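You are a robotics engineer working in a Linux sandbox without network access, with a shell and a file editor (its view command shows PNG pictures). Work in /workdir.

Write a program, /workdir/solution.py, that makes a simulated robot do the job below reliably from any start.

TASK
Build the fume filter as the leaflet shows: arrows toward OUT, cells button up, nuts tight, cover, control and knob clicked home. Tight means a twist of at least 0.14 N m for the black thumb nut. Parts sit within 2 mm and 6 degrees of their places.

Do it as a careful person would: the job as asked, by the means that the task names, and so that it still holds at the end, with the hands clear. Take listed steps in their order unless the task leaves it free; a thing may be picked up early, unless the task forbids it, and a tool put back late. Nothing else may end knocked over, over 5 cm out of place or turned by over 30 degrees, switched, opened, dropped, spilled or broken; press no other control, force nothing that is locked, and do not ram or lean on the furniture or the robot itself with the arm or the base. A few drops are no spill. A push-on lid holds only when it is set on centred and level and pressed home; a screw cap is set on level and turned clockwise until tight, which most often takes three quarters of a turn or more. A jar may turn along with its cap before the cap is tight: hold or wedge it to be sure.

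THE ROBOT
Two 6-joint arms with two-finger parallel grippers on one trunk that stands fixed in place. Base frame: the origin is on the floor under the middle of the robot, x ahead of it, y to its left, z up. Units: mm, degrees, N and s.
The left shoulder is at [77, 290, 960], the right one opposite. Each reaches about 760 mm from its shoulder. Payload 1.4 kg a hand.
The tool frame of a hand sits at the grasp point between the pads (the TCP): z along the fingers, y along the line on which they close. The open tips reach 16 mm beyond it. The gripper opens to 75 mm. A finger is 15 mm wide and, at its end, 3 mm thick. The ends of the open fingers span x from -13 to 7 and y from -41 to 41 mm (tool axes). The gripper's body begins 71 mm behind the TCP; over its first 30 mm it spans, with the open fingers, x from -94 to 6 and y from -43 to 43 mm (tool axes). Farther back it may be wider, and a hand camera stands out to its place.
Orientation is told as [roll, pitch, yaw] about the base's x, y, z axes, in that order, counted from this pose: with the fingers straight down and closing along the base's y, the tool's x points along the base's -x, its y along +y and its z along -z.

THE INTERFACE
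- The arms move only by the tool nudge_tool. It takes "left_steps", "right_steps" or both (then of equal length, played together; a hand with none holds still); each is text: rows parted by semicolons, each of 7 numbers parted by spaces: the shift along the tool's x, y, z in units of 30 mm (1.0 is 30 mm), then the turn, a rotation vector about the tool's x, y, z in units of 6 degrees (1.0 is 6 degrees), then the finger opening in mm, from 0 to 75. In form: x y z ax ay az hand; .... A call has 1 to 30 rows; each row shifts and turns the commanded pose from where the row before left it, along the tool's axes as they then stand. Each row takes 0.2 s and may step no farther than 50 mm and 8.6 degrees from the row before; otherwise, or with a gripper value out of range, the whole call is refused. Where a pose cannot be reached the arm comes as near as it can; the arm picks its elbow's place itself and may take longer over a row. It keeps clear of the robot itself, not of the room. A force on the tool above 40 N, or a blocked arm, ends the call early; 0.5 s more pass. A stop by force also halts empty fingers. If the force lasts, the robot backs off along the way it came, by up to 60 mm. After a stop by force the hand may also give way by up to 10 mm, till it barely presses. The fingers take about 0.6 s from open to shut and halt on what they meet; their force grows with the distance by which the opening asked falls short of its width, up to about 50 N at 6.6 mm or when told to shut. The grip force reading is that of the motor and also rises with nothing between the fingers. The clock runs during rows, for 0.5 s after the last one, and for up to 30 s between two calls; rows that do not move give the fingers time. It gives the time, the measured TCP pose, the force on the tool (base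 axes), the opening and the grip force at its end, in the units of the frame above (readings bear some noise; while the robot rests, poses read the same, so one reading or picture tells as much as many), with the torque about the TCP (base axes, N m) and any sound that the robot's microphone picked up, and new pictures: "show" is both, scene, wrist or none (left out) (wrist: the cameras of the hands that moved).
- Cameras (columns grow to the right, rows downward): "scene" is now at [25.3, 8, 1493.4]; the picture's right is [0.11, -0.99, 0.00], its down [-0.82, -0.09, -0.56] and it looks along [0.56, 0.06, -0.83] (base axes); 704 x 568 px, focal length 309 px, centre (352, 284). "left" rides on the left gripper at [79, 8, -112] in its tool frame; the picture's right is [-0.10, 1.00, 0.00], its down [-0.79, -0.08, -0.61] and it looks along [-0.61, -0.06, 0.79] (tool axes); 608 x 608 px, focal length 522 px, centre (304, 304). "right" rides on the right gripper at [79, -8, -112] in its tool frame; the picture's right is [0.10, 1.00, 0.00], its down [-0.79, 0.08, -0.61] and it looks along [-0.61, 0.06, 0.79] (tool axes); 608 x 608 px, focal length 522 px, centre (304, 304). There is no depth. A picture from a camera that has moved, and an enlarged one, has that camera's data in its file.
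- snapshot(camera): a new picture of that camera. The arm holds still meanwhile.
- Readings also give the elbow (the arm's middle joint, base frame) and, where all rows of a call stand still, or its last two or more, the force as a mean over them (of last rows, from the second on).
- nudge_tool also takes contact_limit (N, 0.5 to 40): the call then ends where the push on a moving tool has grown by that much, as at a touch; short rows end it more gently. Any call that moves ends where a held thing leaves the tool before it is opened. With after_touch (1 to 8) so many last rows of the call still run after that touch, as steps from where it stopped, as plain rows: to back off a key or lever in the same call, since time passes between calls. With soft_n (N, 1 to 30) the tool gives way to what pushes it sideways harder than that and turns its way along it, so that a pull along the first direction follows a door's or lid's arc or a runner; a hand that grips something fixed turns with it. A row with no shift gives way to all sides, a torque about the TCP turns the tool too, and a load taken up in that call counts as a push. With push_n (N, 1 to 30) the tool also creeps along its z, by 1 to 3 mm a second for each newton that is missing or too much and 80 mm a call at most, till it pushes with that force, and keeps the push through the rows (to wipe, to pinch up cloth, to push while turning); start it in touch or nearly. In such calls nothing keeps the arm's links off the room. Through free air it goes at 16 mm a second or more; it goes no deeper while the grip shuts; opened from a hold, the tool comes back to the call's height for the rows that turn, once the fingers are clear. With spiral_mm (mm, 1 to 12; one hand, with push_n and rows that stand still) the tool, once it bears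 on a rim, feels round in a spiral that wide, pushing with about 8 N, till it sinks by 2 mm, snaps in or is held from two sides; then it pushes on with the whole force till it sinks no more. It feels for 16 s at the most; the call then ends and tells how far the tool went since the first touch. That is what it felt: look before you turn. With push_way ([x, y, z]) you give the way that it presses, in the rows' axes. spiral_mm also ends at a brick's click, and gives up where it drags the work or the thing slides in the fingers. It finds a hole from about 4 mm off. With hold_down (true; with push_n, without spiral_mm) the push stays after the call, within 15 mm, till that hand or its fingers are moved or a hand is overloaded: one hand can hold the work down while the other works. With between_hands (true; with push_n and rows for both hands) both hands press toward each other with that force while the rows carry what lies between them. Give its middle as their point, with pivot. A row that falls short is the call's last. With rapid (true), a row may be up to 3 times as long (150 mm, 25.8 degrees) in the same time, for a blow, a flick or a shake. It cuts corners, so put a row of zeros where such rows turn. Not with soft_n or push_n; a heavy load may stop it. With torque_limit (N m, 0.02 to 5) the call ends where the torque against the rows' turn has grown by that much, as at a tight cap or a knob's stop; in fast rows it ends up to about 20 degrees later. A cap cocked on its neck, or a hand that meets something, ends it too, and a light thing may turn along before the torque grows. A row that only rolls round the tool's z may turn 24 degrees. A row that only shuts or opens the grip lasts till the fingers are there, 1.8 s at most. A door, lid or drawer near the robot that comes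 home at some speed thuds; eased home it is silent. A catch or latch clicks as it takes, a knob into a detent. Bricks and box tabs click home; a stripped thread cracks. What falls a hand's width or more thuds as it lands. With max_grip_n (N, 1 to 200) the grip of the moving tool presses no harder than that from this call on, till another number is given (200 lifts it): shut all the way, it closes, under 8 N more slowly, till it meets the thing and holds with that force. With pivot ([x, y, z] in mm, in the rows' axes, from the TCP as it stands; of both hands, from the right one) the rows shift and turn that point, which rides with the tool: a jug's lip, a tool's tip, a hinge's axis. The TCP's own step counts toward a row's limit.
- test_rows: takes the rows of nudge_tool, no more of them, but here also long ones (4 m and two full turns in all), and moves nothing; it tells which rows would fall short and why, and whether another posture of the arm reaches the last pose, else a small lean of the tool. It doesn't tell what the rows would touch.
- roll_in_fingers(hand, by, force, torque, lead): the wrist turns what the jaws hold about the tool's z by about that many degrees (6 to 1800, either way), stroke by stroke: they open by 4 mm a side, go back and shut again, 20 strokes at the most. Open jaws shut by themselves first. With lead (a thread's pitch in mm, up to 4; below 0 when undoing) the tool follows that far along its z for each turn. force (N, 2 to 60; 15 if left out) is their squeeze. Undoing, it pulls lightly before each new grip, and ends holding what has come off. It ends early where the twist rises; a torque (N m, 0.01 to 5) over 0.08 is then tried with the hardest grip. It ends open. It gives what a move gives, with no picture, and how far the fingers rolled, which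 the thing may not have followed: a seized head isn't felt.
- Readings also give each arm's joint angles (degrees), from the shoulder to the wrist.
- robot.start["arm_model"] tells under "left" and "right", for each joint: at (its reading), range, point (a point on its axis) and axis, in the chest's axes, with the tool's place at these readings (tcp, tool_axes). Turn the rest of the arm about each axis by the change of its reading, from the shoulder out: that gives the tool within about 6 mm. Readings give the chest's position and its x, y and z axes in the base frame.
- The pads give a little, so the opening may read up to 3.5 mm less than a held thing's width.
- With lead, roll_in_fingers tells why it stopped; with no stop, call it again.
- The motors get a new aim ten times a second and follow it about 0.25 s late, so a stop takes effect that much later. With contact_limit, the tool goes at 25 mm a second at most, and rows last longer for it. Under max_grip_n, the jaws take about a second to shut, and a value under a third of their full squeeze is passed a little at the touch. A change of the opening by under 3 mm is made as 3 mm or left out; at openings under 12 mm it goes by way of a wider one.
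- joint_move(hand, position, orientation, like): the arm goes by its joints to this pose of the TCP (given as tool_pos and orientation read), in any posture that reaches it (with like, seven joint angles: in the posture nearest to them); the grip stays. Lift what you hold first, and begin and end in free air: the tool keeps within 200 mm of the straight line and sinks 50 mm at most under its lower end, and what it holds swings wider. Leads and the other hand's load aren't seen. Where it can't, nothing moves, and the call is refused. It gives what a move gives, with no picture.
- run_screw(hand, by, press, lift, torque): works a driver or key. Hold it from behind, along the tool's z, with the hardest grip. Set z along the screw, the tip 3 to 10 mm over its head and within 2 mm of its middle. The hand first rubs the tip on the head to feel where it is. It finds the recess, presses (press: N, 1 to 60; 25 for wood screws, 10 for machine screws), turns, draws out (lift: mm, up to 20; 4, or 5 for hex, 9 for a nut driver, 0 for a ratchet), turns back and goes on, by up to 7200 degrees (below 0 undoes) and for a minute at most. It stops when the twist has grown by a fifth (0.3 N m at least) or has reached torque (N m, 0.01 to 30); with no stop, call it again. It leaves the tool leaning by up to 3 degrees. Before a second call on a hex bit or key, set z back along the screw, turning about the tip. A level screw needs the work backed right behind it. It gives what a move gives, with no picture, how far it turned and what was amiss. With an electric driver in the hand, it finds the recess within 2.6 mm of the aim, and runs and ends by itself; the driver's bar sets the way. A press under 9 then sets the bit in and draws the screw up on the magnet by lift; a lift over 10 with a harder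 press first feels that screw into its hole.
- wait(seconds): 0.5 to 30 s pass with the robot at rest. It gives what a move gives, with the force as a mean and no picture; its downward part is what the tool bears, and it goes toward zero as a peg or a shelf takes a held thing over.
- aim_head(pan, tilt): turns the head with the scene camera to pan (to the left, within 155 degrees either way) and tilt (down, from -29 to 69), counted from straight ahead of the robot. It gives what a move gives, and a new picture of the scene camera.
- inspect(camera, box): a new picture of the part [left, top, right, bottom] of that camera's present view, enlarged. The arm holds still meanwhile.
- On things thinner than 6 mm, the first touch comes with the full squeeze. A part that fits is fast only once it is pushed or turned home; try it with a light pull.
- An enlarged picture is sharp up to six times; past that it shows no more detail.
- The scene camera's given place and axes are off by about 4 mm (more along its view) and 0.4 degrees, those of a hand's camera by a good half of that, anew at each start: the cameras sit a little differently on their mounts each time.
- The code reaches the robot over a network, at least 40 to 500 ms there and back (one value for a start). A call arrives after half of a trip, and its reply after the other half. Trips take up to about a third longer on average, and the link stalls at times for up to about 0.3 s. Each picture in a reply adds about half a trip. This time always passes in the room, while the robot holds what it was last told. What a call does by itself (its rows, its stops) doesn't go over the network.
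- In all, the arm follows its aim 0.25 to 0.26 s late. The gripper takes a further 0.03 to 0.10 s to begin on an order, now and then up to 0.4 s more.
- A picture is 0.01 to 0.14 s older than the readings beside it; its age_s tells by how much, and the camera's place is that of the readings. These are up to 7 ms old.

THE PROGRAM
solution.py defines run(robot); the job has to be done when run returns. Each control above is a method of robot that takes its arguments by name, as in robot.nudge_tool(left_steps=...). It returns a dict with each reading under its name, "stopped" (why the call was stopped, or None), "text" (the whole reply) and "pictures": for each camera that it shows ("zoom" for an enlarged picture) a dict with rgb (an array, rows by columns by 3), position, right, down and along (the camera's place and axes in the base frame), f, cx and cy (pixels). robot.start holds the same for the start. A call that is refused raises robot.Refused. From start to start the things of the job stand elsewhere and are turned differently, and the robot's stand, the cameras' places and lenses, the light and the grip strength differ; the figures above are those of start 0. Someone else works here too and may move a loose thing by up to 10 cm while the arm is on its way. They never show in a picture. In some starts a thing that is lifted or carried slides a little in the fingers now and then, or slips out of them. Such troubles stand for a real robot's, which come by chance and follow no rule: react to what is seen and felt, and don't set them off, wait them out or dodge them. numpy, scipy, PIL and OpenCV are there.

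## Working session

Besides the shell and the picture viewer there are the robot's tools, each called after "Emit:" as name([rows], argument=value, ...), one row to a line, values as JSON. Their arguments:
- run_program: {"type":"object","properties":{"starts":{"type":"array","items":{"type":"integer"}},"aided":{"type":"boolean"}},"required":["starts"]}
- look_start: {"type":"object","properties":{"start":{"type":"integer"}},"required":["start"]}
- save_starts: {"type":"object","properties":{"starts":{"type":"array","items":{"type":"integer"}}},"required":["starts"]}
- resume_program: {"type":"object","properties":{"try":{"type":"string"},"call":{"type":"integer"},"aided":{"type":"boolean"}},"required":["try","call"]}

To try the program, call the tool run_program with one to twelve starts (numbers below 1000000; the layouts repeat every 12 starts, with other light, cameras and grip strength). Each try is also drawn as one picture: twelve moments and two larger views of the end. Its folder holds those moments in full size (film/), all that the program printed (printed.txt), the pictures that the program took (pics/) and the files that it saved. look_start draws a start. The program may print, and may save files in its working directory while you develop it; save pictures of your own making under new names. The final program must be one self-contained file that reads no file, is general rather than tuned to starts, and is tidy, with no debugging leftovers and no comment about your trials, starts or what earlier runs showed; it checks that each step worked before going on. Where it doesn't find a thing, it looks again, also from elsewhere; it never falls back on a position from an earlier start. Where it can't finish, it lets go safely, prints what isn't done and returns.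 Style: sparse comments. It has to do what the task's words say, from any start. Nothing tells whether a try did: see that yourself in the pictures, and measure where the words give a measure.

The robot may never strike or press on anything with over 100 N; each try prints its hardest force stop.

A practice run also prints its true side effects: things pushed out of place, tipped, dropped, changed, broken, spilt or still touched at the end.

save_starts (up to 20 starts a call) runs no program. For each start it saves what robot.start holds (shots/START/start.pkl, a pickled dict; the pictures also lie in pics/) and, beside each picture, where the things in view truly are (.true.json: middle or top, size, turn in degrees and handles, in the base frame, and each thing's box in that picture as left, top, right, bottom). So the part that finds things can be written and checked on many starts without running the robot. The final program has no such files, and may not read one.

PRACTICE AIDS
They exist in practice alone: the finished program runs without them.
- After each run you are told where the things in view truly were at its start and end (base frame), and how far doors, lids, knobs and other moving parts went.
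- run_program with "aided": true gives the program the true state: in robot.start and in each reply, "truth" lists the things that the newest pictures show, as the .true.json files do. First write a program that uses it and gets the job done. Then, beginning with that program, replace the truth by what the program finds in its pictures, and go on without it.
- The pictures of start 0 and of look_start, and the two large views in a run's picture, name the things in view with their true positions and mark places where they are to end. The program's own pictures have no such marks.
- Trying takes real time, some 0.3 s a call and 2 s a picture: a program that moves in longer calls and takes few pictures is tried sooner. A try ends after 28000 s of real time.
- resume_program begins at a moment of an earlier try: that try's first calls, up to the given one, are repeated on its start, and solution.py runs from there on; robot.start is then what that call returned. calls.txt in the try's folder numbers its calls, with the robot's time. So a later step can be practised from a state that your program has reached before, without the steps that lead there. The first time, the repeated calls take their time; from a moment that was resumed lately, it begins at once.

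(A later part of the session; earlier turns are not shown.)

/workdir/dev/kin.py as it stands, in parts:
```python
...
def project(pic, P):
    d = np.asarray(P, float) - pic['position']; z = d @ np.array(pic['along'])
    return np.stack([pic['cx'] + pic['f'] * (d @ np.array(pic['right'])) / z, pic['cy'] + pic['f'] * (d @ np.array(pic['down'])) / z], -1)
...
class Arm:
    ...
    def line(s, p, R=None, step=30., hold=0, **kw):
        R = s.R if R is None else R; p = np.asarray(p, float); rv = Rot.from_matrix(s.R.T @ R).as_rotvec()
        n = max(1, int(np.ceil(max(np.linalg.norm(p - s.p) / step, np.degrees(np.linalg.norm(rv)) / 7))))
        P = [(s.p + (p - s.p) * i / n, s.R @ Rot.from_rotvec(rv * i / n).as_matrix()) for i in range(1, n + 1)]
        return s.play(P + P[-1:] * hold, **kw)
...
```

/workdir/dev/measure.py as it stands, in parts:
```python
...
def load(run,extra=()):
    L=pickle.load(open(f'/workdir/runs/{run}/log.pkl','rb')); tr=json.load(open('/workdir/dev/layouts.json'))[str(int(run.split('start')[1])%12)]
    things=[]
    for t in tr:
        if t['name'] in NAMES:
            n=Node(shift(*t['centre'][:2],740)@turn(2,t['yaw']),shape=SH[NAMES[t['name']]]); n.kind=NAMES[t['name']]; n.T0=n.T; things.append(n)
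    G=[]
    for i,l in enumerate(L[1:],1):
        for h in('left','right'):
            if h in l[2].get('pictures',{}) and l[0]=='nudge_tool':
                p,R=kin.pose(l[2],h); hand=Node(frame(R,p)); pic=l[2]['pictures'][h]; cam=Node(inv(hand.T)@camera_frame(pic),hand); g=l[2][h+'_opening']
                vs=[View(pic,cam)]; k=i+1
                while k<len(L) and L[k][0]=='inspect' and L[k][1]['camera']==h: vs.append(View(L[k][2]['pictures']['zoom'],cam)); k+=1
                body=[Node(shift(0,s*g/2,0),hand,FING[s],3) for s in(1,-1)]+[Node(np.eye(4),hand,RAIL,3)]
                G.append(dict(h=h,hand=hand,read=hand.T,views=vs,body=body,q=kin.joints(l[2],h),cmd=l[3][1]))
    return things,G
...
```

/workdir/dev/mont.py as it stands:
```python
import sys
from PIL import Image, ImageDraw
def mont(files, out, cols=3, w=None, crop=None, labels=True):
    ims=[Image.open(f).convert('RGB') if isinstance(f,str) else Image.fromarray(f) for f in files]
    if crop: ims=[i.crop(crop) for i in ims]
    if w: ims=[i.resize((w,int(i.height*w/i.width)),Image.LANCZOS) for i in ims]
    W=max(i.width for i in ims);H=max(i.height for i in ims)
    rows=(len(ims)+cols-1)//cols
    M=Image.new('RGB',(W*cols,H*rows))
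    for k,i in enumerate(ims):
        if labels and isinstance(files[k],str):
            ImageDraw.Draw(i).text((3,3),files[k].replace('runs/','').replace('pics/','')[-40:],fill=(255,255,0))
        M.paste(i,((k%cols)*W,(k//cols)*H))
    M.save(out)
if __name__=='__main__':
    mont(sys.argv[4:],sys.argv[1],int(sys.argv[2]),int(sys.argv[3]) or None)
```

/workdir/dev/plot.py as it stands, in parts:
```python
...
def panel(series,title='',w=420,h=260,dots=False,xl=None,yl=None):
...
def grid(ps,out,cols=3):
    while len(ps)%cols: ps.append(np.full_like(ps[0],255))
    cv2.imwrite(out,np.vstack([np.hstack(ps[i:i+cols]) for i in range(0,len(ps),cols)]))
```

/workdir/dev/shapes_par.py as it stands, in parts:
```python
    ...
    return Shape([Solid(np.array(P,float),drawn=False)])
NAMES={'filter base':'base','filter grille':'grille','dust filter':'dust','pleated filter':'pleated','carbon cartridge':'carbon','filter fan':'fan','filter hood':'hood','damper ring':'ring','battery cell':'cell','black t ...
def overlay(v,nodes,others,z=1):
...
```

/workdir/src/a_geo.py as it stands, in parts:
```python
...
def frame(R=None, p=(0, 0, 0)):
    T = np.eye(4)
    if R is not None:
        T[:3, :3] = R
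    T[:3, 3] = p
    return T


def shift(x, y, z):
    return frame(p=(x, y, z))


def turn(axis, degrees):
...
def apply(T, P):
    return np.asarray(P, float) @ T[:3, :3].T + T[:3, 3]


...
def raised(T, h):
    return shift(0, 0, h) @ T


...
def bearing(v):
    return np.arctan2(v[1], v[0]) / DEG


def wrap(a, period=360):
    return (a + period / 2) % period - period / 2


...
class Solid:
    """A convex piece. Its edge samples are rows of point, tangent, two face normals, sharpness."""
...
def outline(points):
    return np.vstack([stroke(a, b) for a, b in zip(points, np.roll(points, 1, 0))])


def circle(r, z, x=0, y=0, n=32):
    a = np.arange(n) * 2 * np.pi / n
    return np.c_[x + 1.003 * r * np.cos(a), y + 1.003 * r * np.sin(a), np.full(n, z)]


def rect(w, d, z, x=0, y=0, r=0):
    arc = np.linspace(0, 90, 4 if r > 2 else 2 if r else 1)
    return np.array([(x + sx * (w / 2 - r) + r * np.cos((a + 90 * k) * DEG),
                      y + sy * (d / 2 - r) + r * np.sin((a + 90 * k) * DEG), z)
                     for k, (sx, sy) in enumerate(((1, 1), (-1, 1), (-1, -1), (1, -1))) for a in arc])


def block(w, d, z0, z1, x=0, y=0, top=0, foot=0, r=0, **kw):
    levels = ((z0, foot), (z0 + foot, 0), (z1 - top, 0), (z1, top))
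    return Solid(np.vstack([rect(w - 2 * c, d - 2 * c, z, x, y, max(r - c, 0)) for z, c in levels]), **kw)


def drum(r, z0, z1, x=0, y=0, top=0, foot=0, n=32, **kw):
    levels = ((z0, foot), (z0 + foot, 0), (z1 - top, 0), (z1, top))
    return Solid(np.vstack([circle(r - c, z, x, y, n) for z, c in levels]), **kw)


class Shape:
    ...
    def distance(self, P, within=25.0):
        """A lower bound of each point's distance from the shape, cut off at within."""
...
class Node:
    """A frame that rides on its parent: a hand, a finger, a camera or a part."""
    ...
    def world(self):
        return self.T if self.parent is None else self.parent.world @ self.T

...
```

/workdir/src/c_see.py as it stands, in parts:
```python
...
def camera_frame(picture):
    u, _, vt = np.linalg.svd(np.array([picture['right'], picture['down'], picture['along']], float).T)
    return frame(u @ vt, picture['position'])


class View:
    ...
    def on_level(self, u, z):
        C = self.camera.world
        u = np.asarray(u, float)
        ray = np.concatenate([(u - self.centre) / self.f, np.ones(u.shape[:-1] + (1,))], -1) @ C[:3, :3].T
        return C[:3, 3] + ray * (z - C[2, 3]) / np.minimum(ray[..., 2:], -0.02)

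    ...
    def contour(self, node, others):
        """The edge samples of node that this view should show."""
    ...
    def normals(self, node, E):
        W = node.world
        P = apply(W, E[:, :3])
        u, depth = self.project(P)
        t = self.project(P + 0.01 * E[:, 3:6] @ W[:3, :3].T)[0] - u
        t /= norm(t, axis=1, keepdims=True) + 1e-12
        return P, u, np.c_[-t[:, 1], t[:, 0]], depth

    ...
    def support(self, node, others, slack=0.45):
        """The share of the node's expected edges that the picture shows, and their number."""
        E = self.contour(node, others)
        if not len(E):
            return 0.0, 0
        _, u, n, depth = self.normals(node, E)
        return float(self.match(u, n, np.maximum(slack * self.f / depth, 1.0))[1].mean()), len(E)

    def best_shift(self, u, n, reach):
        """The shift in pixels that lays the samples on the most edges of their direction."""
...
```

View /tmp/m.png

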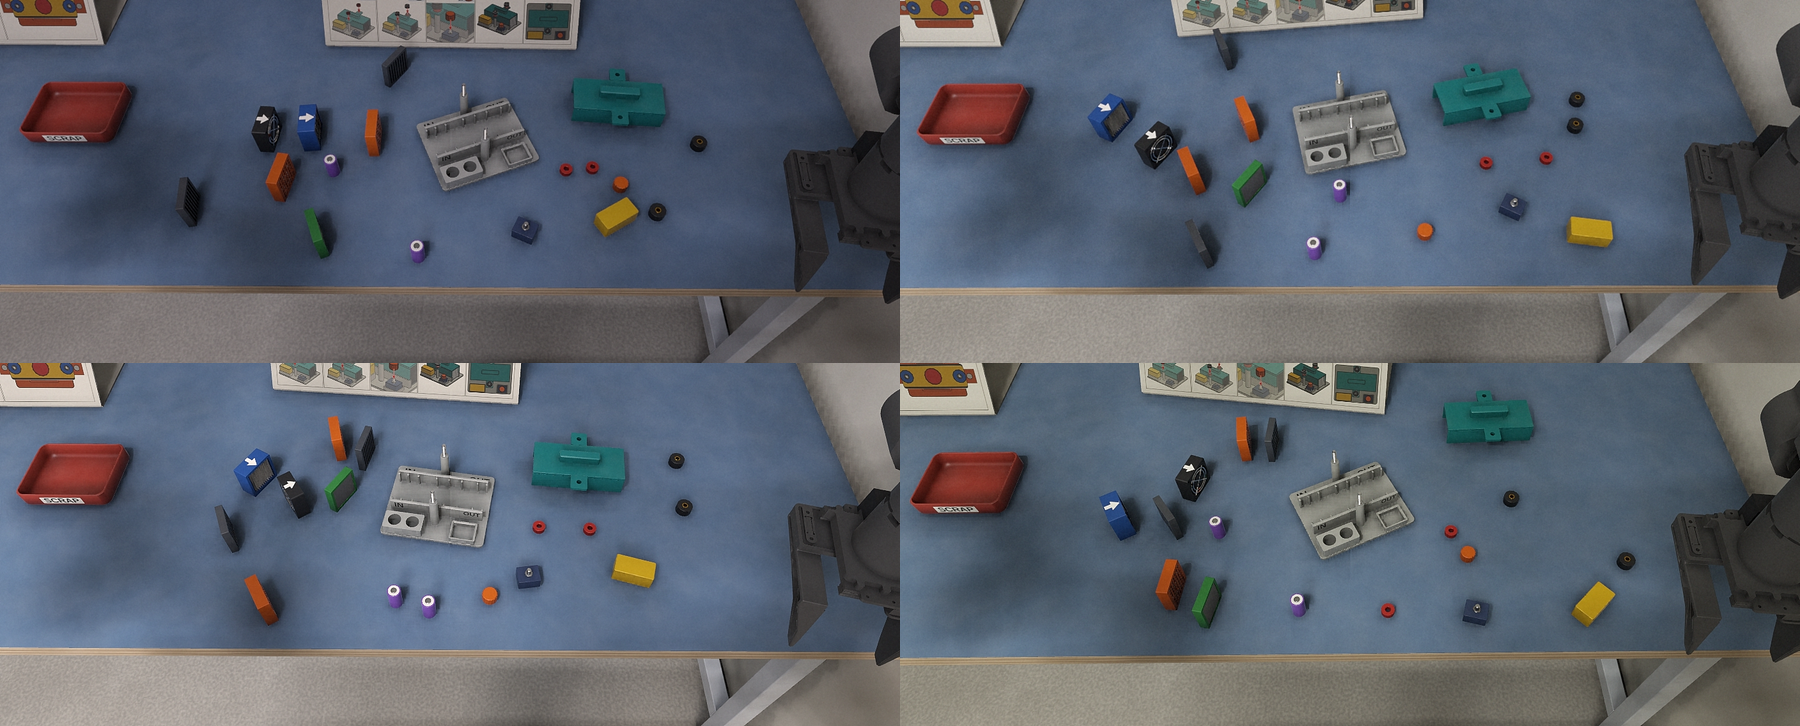

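```bash
cd /workdir; cat > src/b_parts.py <<'E'
# ---------------------------------------------------------------- the kit

CHANNEL, POST, FLOOR = 10, 42, 6
RIBS = (-66.3, -52.5, -36.7, -8.9, 9.9, 28.7, 52.5, 66.3)
SLOTS = [(a + b) / 2 for a, b in zip(RIBS, RIBS[1:])]
HOLDER, SOCKET = (-42, -47), (44, -46)


def base_shape():
    solids = [block(150, 126, 2, FLOOR, top=0.5, foot=0.3, r=6, step=4),
              block(56.1, 28.1, 5, 21, *HOLDER, top=0.3, r=1.4),
              block(35.4, 29.6, 5, 12.2, *SOCKET, top=0.8)]
    marks = [outline(rect(31, 24.9, 12.2, *SOCKET))]
    for s in (1, -1):
        solids += [block(135.5, 4.4, 5, 27, 0, CHANNEL + s * 27.7, top=1.1, step=4),
                   drum(6, 5, 56.6, 0, CHANNEL + s * POST, top=0.6, n=20),
                   drum(3, 55, 80, 0, CHANNEL + s * POST, top=1.2, n=12)]
        solids += [block(2.8, 6.7, 5, 26, x, CHANNEL + s * 24.65, top=1.0, step=5) for x in RIBS]
        marks.append(outline(circle(9.3, 21, HOLDER[0] + 13 * s, HOLDER[1])))
    return Shape(solids, marks)


def panel_shape(t, corner=1.0):
    face = rect(50, 50, 0, r=corner)
    return Shape([Solid([(x, y, z) for x in (-t / 2, t / 2) for y, z, _ in face])])


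def hood_shape():
    solids = [block(136, 60, 6.5, 9.5, top=0.4), block(60, 14, 8, 23.5, top=1.5, r=2)]
    for s in (1, -1):
        solids += [block(136, 3, -23.5, 6.5, 0, s * 28.5), block(24, 25, 6.5, 9.5, 0, s * 41.5, r=1.5)]
    return Shape(solids, [outline(circle(3.5, 9.5, 0, s * POST, 16)) for s in (1, -1)])


class Kind:
    """axes: which of x, y, z it may be turned half round and stay the same."""

    def __init__(self, name, shape, colour, axes='', is_round=False, squeeze=20, bite=11):
        self.name, self.shape, self.colour, self.is_round = name, shape, colour, is_round
        self.squeeze, self.bite = squeeze, bite
        self.twins = [np.eye(4)] + [turn('xyz'.index(a), 180) for a in axes]
        self.size = shape.high - shape.low


BASE = Kind('base', base_shape(), 'grey')
GRILLE = Kind('grille', panel_shape(10), 'slate', 'xyz')
DUST = Kind('dust filter', panel_shape(12), 'green', 'xyz')
PLEATED = Kind('pleated filter', panel_shape(24), 'blue')
CARBON = Kind('carbon cartridge', panel_shape(15), 'orange', 'xyz')
FAN = Kind('fan', panel_shape(20, 1.8), 'black')
CELL = Kind('cell', Shape([drum(9, -17, 17, top=0.6, foot=0.6)], [outline(circle(7.6, 17, n=24))]),
            'purple', is_round=True)
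COVER = Kind('cell cover', Shape([block(53, 27, -12, 12, top=1, r=1.6)]), 'yellow', 'z', squeeze=30)
CONTROL = Kind('speed control', Shape([block(30, 24, -10, 10, top=0.8, foot=0.5, r=0.8),
                                       drum(5, 9, 11, n=16), drum(3, 10, 20, top=1, n=12)]),
               'navy', 'z', squeeze=30)
HOOD = Kind('hood', hood_shape(), 'teal', 'z', squeeze=45)
RING = Kind('damper ring', Shape([drum(9, -4, 4, top=0.5, foot=0.5)]), 'red', 'x', True, 12, 6)
NUT = Kind('thumb nut', Shape([drum(11, -6.5, 6.5, top=0.4, foot=0.4)], [outline(circle(4.2, 6.5, n=16))]),
           'black', 'x', True, bite=9)
KNOB = Kind('knob', Shape([drum(10.1, -7, 7, top=1.1, foot=0.3)]), 'orange', '', True, 30, 9)
PANELS = (GRILLE, DUST, PLEATED, CARBON, FAN)


class Part(Node):
    def __init__(self, kind, T):
        super().__init__(T, None, kind.shape)
        self.kind, self.step = kind, None


def resting(kind, R, x, y, table):
    """The pose of a part that lies on the table, turned by R."""
    T = frame(R[:3, :3], (x, y, table))
    return T if kind is BASE else raised(T, table - apply(T, kind.shape.corners)[:, 2].min())


E
cat > dev/data.py <<'E'
import sys,pickle,json,time,glob; sys.path.insert(0,'/workdir/dev')
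from mont import mont
import kin
for f in sorted(glob.glob('/workdir/src/[a-d]_*.py')): exec(open(f).read())
np.set_printoptions(precision=2,suppress=True,linewidth=200)
KIND={'filter base':BASE,'filter grille':GRILLE,'dust filter':DUST,'pleated filter':PLEATED,'carbon cartridge':CARBON,'filter fan':FAN,'filter hood':HOOD,'damper ring':RING,'battery cell':CELL,'black thumb nut':NUT,'cell cover':COVER,'speed control':CONTROL,'speed knob':KNOB}
LAY=json.load(open('/workdir/dev/layouts.json'))
def true_parts(s): return [Part(KIND[t['name']],resting(KIND[t['name']],turn(2,t['yaw']),*t['centre'][:2],740)) for t in LAY[str(s%12)]]
def surveys():
    for d in sorted(glob.glob('/workdir/runs/014_start*')):
        L=pickle.load(open(d+'/log.pkl','rb'))
        if len(L)<5: continue
        a,b=[l[2]['pictures']['zoom'] for l in L[-2:]]
        yield int(d.split('start')[1]),{**a,'rgb':np.hstack([a['rgb'],b['rgb']])}
    for s in range(12):
        for f in sorted(glob.glob(f'/workdir/runs/004_start{s}/pics/*_zoom.png'))[1:3]:
            p=json.load(open(f[:-4]+'.json'));p['rgb']=cv2.imread(f)[:,:,::-1].copy(); yield s,p
def overlay(v,nodes,others,z=1,g=.7):
    im=cv2.resize((255*(v.rgb/255.)**g).astype(np.uint8),None,fx=z,fy=z,interpolation=cv2.INTER_CUBIC)
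    for nd in nodes:
        E=v.contour(nd,others)
        if not len(E): continue
        _,u,n,_=v.normals(nd,E)
        for a,b in zip((u+.5)*z-.5,n):
            t=np.array([b[1],-b[0]])*1.5
            cv2.line(im,tuple(((a-t)*16).astype(int).tolist()),tuple(((a+t)*16).astype(int).tolist()),(255,255,0),1,cv2.LINE_AA,4)
    return im
E
cat > /tmp/c.py <<'E'
exec(open('/workdir/dev/data.py').read())
from plot import *
# complete the layouts with knob / control from the reports
src={}
for d in glob.glob('/workdir/runs/014_start*'):
    for l in pickle.load(open(d+'/log.pkl','rb')):
        for t in l[2].get('truth',[]):
            U=LAY[str(int(d.split('start')[1])%12)]
            if t['name'] in KIND and not any(u['name']==t['name'] and norm(np.subtract(u['centre'],t['centre']))<6 for u in U): U.append(t)
print([len(v) for v in LAY.values()]); json.dump(LAY,open('/workdir/dev/layouts.json','w'))
S={}
for s,pic in surveys():
    cam=Node(camera_frame(pic)); v=View(pic,cam); P=true_parts(s)
    N=[v.normals(t,E) for t in P for E in[v.contour(t,P)] if len(E)]
    d,sc=v.best_shift(np.vstack([x[1] for x in N])[::3],np.vstack([x[2] for x in N])[::3],20)
    cam.T=cam.T@turn(0,np.degrees(d[1]/v.f))@turn(1,-np.degrees(d[0]/v.f))
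    fit([v],P,{cam:[4,4,4,.4,.4,.4]},P,[3,2,2,1.5,1,1])
    ids=np.zeros(v.rgb.shape[:2],np.uint8)
    for i in np.argsort([-norm(t.T[:3,3]-cam.T[:3,3]) for t in P]):
        for so in P[i].shape.solids: cv2.fillConvexPoly(ids,cv2.convexHull(np.round(v.project(apply(P[i].T,so.corners))[0]).astype(np.int32)),int(i)+1)
    t=np.log(cv2.GaussianBlur(v.rgb.astype(np.float32),(0,0),.8)+8)
    yy,xx=np.indices(ids.shape); W=v.on_level(np.dstack([xx,yy]),740); tab=(W[...,0]>340)&(W[...,0]<730)&(abs(W[...,1]-60)<400)&(cv2.dilate(ids,np.ones((5,5),np.uint8))==0)
    ref=np.median(t[tab],0); t=t-ref; F=np.dstack([t[...,0]-t[...,1],t[...,2]-t[...,1],t.mean(2)])
    S.setdefault('ref',[]).append(ref[None]); S.setdefault('table',[]).append(F[tab][::200])
    for i,p in enumerate(P): S.setdefault(p.kind.name,[]).append(F[cv2.erode((ids==i+1).astype(np.uint8),np.ones((3,3),np.uint8))>0][::(60 if p.kind in(BASE,HOOD) else 10 if p.kind in PANELS+(COVER,) else 4)])
S={k:np.vstack(v) for k,v in S.items()}; pickle.dump(S,open('/tmp/col.pkl','wb'))
print(np.exp(S['ref'][:11]).round(0).tolist())
for k,x in S.items(): print(k,len(x),np.percentile(x,[10,50,90],axis=0).T.ravel())
ps=[]
for grp in(['table','grille','fan','thumb nut','speed control','base'],['table','pleated filter','dust filter','cell','hood','cell cover','damper ring','carbon cartridge']):
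    for i,j in((0,1),(1,2),(0,2)): ps.append(panel([(S[k][:1500,i]*0+S[k][::max(1,len(S[k])//1500)][:1500,i],S[k][::max(1,len(S[k])//1500)][:1500,j]) for k in grp],'abl'[i]+'abl'[j],520,420,True))
grid(ps,'/tmp/m.png')
E
python /tmp/c.py
```

```text
[16, 17, 17, 17, 16, 18, 17, 17, 17, 17, 17, 17]
[[77.0, 90.0, 114.0], [93.0, 109.0, 133.0], [100.0, 118.0, 145.0], [92.0, 108.0, 125.0], [92.0, 108.0, 132.0], [85.0, 100.0, 115.0], [86.0, 102.0, 122.0], [86.0, 103.0, 121.0], [86.0, 100.0, 120.0], [101.0, 112.0, 126.0], [84.0, 105.0, 129.0]]
ref 35 [4.44 4.51 4.68 4.6  4.69 4.84 4.79 4.88 5.03]
table 30629 [-0.02 -0.    0.02 -0.01 -0.    0.01 -0.2   0.    0.13]
base 9337 [ 0.16  0.17  0.18 -0.23 -0.22 -0.2  -0.23  0.14  0.35]
grille 5873 [ 0.06  0.12  0.15 -0.14 -0.1  -0.03 -1.42 -0.72 -0.32]
dust filter 4151 [-0.57 -0.47  0.16 -0.83 -0.67 -0.17 -0.93 -0.57 -0.31]
pleated filter 6069 [-0.4  -0.26  0.19 -0.22  0.33  0.41 -1.14 -0.57 -0.2 ]
carbon cartridge 7873 [ 0.69  0.88  0.94 -1.18 -0.9  -0.37 -0.95 -0.48 -0.2 ]
fan 4573 [ 0.07  0.15  0.19 -0.21 -0.13 -0.03 -1.35 -0.86 -0.25]
hood 3537 [-1.   -0.87 -0.71 -0.2  -0.19 -0.16 -0.74 -0.41 -0.3 ]
damper ring 3478 [ 0.99  1.26  1.38 -0.28 -0.23 -0.08 -0.97 -0.47 -0.34]
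cell 8782 [ 0.19  0.37  0.54 -0.22  0.34  0.54 -0.37 -0.03  0.67]
thumb nut 5685 [ 0.06  0.17  0.35 -0.57 -0.16 -0.03 -1.36 -0.95 -0.71]
cell cover 5539 [ 0.35  0.38  0.4  -1.68 -1.58 -1.08 -0.38 -0.12 -0.04]
speed control 5858 [-0.06  0.01  0.14 -0.07  0.13  0.19 -0.8  -0.5  -0.29]
knob 450 [ 0.77  0.86  0.89 -1.23 -1.13 -0.6  -0.38 -0.18 -0.06]
```

```bash
cd /workdir; cat > src/d_find.py <<'E'
# ---------------------------------------------------------------- finding parts

# log(red / green), log(blue / green) and the range of log brightness, all against the table's
PAINTS = {'grey': (0.17, -0.22, -0.5, 0.9), 'slate': (0.12, -0.10, -2.0, -0.1), 'black': (0.16, -0.15, -2.5, -0.15),
          'navy': (0.01, 0.14, -1.5, -0.1), 'blue': (-0.28, 0.35, -1.8, 0.3), 'green': (-0.50, -0.72, -1.8, 0.4),
          'teal': (-0.87, -0.19, -1.8, 0.5), 'red': (1.25, -0.23, -1.8, 0.5), 'orange': (0.87, -1.0, -1.8, 0.6),
          'yellow': (0.38, -1.55, -1.5, 0.8), 'purple': (0.45, 0.42, -1.5, 0.6)}
ON_TABLE = (1.5, 1.5, 0.05, 0.1, 0.1, 2.0)


def silhouette(view, shape, T, mask, corner=(0, 0)):
    for s in shape.solids:
        u, depth = view.project(apply(T, s.corners))
        if (depth > 5).sum() > 2:
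            hull = cv2.convexHull(np.clip((u[depth > 5] - corner) * 8, -1e5, 1e5).round().astype(np.int32))
            cv2.fillConvexPoly(mask, hull, 1, shift=3)
    return mask


def covered(view, nodes):
    mask = np.zeros(view.rgb.shape[:2], np.uint8)
    for node in nodes:
        silhouette(view, node.shape, node.world, mask)
    return mask


def swell(mask, by):
    return cv2.dilate(mask.astype(np.uint8), cv2.getStructuringElement(cv2.MORPH_ELLIPSE, (2 * by + 1,) * 2))


def rests(kind, toppled):
    """The ways in which a kind can lie on the table, as turns from upright."""
    ways = [np.eye(4)]
    if toppled and kind is not BASE:
        ways.append(turn(1, 90))
        if kind in (COVER, CONTROL):
            ways.append(turn(0, 90))
        if kind is HOOD:
            ways = [np.eye(4), turn(0, 166), turn(0, 46), turn(1, 90)]
    return ways


class Finder:
    """Tells the table from the parts in one view, and looks for parts of a kind."""

    def __init__(self, view, level, arms):
        self.view, self.level, self.arms = view, level, arms
        tone = np.log(cv2.GaussianBlur(view.rgb.astype(np.float32), (0, 0), 1.0) + 8)
        hue = np.dstack([tone[..., 0] - tone[..., 1], tone[..., 2] - tone[..., 1], tone.mean(2)])
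        self.blind = swell(covered(view, arms), 6) > 0
        ground = view.on_level(np.dstack(np.indices(self.blind.shape)[::-1]), level)
        near = (abs(ground[..., 0] - 530) < 200) & (abs(ground[..., 1]) < 420) & ~self.blind
        sample = hue[near] if near.sum() > 2000 else hue.reshape(-1, 3)
        self.hue = hue - np.median(sample, axis=0)
        self.table = np.exp(-(norm(self.hue[..., :2], axis=2) / 0.085) ** 4) * (self.hue[..., 2] > -1.3)
        self.table[self.blind] = 0

    def paint(self, name):
        a, b, dark, bright = PAINTS[name]
        strong = np.hypot(a, b) > 0.4
        start = np.array(PAINTS['grey'][:2]) * (name != 'blue') if strong else np.zeros(2)
        way, d = np.array([a, b]) - start, self.hue[..., :2] - start
        t = np.clip(d @ way / (way @ way), 0.45 if strong else 0.85, 1.5 if strong else 1.3)
        width = 0.05 + 0.17 * t * norm(way)
        like = np.exp(-(norm(d - t[..., None] * way, axis=2) / width) ** 4)
        lit = (self.hue[..., 2] > dark) & (self.hue[..., 2] < bright)
        return (like * lit * (1 - self.table) * ~self.blind).astype(np.float32)

    def merit(self, part, paint, known):
        """How well the view bears out a part at its pose; 0 where it speaks against it."""
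        eye = self.view.camera.world[:3, 3]
        others = [k for k in known if k is not part]
        nearer = [k for k in others if norm(k.world[:3, 3] - eye) < norm(part.world[:3, 3] - eye)]
        body = covered(self.view, [part])
        shown = (body > 0) & ~self.blind & (covered(self.view, nearer) == 0)
        rim = (swell(body, 5) > swell(body, 2)) & ~self.blind & (swell(covered(self.view, others), 2) == 0)
        if shown.sum() < max(0.3 * body.sum(), 20) or not rim.any():
            return 0.0
        edges, _ = self.view.support(part, others + self.arms, 1.0)
        own, bare, spill = paint[shown].mean(), self.table[shown].mean(), paint[rim].mean()
        if own < 0.12 or bare > 0.3 or spill > 0.45 or edges < 0.3:
            return 0.0
        return max(edges + 0.5 * min(own, 0.6) - 1.5 * bare - spill + 0.2 * self.table[rim].mean(), 0.0)

    def guesses(self, kind, paint, known, toppled):
        view = self.view
        taken = swell(covered(view, known), 1) > 0
        fresh = paint * ~taken
        gain = (fresh + 0.25 * (1 - self.table - fresh) * ~(taken | self.blind) - self.table).astype(np.float32)
        blobs = cv2.morphologyEx((fresh > 0.5).astype(np.uint8), cv2.MORPH_OPEN, np.ones((2, 2), np.uint8))
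        _, _, stats, centres = cv2.connectedComponentsWithStats(swell(blobs, 2))
        found = []
        for (left, top, w, h, area), centre in zip(stats[1:], centres[1:]):
            x, y, _ = view.on_level(centre, self.level + kind.size[2] / 2)
            scale = view.f / view.project(np.array([x, y, self.level]))[1]
            least = np.prod(np.sort(kind.size)[:2]) * scale ** 2
            if not (200 < x < 860 and abs(y) < 620 and 0.25 * least < area < 60 * least):
                continue
            pad = int(kind.shape.radius * scale * 1.3) + 8
            region = [cv2.copyMakeBorder(m, *[2 * pad] * 4, cv2.BORDER_CONSTANT)
                      [top:top + h + 4 * pad, left:left + w + 4 * pad] for m in (gain, fresh)]
            for k, rest in enumerate(rests(kind, toppled)):
                span = 1 if kind.is_round and k == 0 else 360 if kind in (BASE, CONTROL, HOOD) else 180
                trials = []
                for yaw in range(0, span, 10):
                    T = resting(kind, turn(2, yaw) @ rest, x, y, self.level)
                    at = view.project(T[:3, 3])[0]
                    body = silhouette(view, kind.shape, T, np.zeros((2 * pad + 1,) * 2, np.uint8), at - pad)
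                    score = sum(sign * cv2.matchTemplate(m, t.astype(np.float32), cv2.TM_CCORR) for sign, m, t in
                                ((1, region[0], body), (-0.7, region[1], swell(body, 4) - swell(body, 1))))
                    _, best, _, (u, v) = cv2.minMaxLoc(score)
                    T[:3, 3] = view.on_level((left + u - pad, top + v - pad), T[2, 3])
                    trials.append((best / body.sum() * body.sum() ** 0.3, T))
                value = np.array([t[0] for t in trials])
                found += [trials[i] for i in np.argsort(-value)
                          if value[i] > 0 and value[i] >= max(value[i - 1], value[(i + 1) % len(value)])][:4]
        return [T for _, T in sorted(found, key=lambda t: -t[0])[:10]]

    def find(self, kind, known, toppled):
        """The best part of this kind that is not among the known ones, or None."""
        paint = self.paint(kind.colour)
        best, mark = None, 0.45
        for T in self.guesses(kind, paint, known, toppled):
            part = Part(kind, T)
            fit([self.view], [part], {part: (4, 4, 0.05, 0.1, 0.1, 8)}, known + self.arms, (3, 2, 2, 1.5, 1, 0.7))
            clash = any(k.shape.distance(apply(inv(k.world), T[None, :3, 3]))[0] < 0 for k in known)
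            merit = 0 if clash else self.merit(part, paint, known)
            if merit > mark:
                best, mark = part, merit
        if best:
            best.merit = mark
        return best


E
cat > dev/t_find.py <<'E'
exec(open('/workdir/dev/data.py').read())
ORDER=[BASE,HOOD,COVER,PLEATED,DUST,CARBON,CARBON,KNOB,CELL,CELL,RING,RING,CONTROL,FAN,GRILLE,GRILLE,NUT,NUT]
ims=[]
for i,(s,pic) in enumerate(surveys()):
    if i>=11: break
    t0=time.time(); cam=Node(camera_frame(pic)); v=View(pic,cam); arms=[Node(shift(250,-340,960)@turn(2,-10),shape=Shape([block(190,170,-20,250,30)]))]
    F=Finder(v,740,arms); K=[]; out=[]; TP=true_parts(s)
    for k in ORDER:
        p=F.find(k,K,len(sys.argv)>1)
        if p is None: out.append(k.name+' MISSING'); continue
        K.append(p); c=[t for t in TP if t.kind is k]
        if not c: continue
        t=min(c,key=lambda t:norm(t.T[:3,3]-p.T[:3,3])); d=p.T[:3,3]-t.T[:3,3]
        if k is BASE: d0=d
        dy=0 if k.is_round else wrap(bearing(p.T[:3,0])-bearing(t.T[:3,0]),360 if k is BASE else 180)
        if norm(d-d0)>7 or abs(dy)>3.5 or abs(p.T[2,2])<.9 or p.merit<.8: out.append('%s %s %.0f m%.2f up%.0f'%(k.name,(d-d0).round(0),dy,p.merit,p.T[2,2]))
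    print(s,'%.1fs'%(time.time()-t0),d0.round(0),out); ims.append(overlay(v,K,K))
mont([ims[i][:,250:1300] for i in(1,8)],'/tmp/m.png',1)
E
python dev/t_find.py
```

```text
12 6.6s [ 0. -1. -0.] ['thumb nut [224. 185.   0.] 0 m0.49 up1', 'thumb nut [227. 206.   0.] 0 m0.48 up1']
13 6.3s [ 2. -0.  0.] ['grille [-0.  2. -0.] -0 m0.78 up1']
14 6.9s [2. 2. 0.] ['thumb nut [159. 264.  -0.] 0 m0.55 up1']
15 7.1s [-4.  8. -0.] ['thumb nut [211. 211.   0.] 0 m0.48 up1']
16 7.3s [ 0.  7. -0.] []
17 7.1s [ 7.  6. -0.] []
18 6.2s [10.  1.  0.] ['thumb nut [257. 435.  -0.] 0 m0.49 up1']
19 8.3s [-8.  0. -0.] ['thumb nut [163. 210.   0.] 0 m0.53 up1']
20 7.5s [10. -1.  0.] ['thumb nut [262. -13.  -0.] 0 m0.61 up1', 'thumb nut [317. 238.  -0.] 0 m0.58 up1']
21 6.8s [-5.  0. -0.] ['thumb nut [228.  84.   0.] 0 m0.53 up1', 'thumb nut [210. 423.   0.] 0 m0.50 up1']
23 6.2s [ 7. -4. -0.] ['fan [2. 0. 0.] 5 m0.79 up1']
```

```bash
cd /workdir; ls; ls src dev runs; wc src/*.py
```

```text
dev
pics
runs
shots
solution.py
src
start0
dev:
ba.py
ba_base.py
ba_base2.py
data.py
dims.py
kin.py
layouts.json
lib0.py
measure.py
mont.py
par.pkl
plot.py
shapes_par.py
t_find.py

runs:
002_start0
003_start0
004_start0
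004_start1
004_start10
004_start11
004_start2
004_start3
004_start4
004_start5
004_start6
004_start7
004_start8
004_start9
005_start0
006_start0
007_start0
008_start8
009_start5
010_start0
011_start0
012_start0
013_start2
014_start12
014_start13
014_start14
014_start15
014_start16
014_start17
014_start18
014_start19
014_start20
014_start21
014_start22
014_start23

src:
a_geo.py
b_parts.py
c_see.py
d_find.py
  184   935  6366 src/a_geo.py
   76   475  3533 src/b_parts.py
  128   980  6647 src/c_see.py
  134   964  7270 src/d_find.py
  522  3354 23816 total
```

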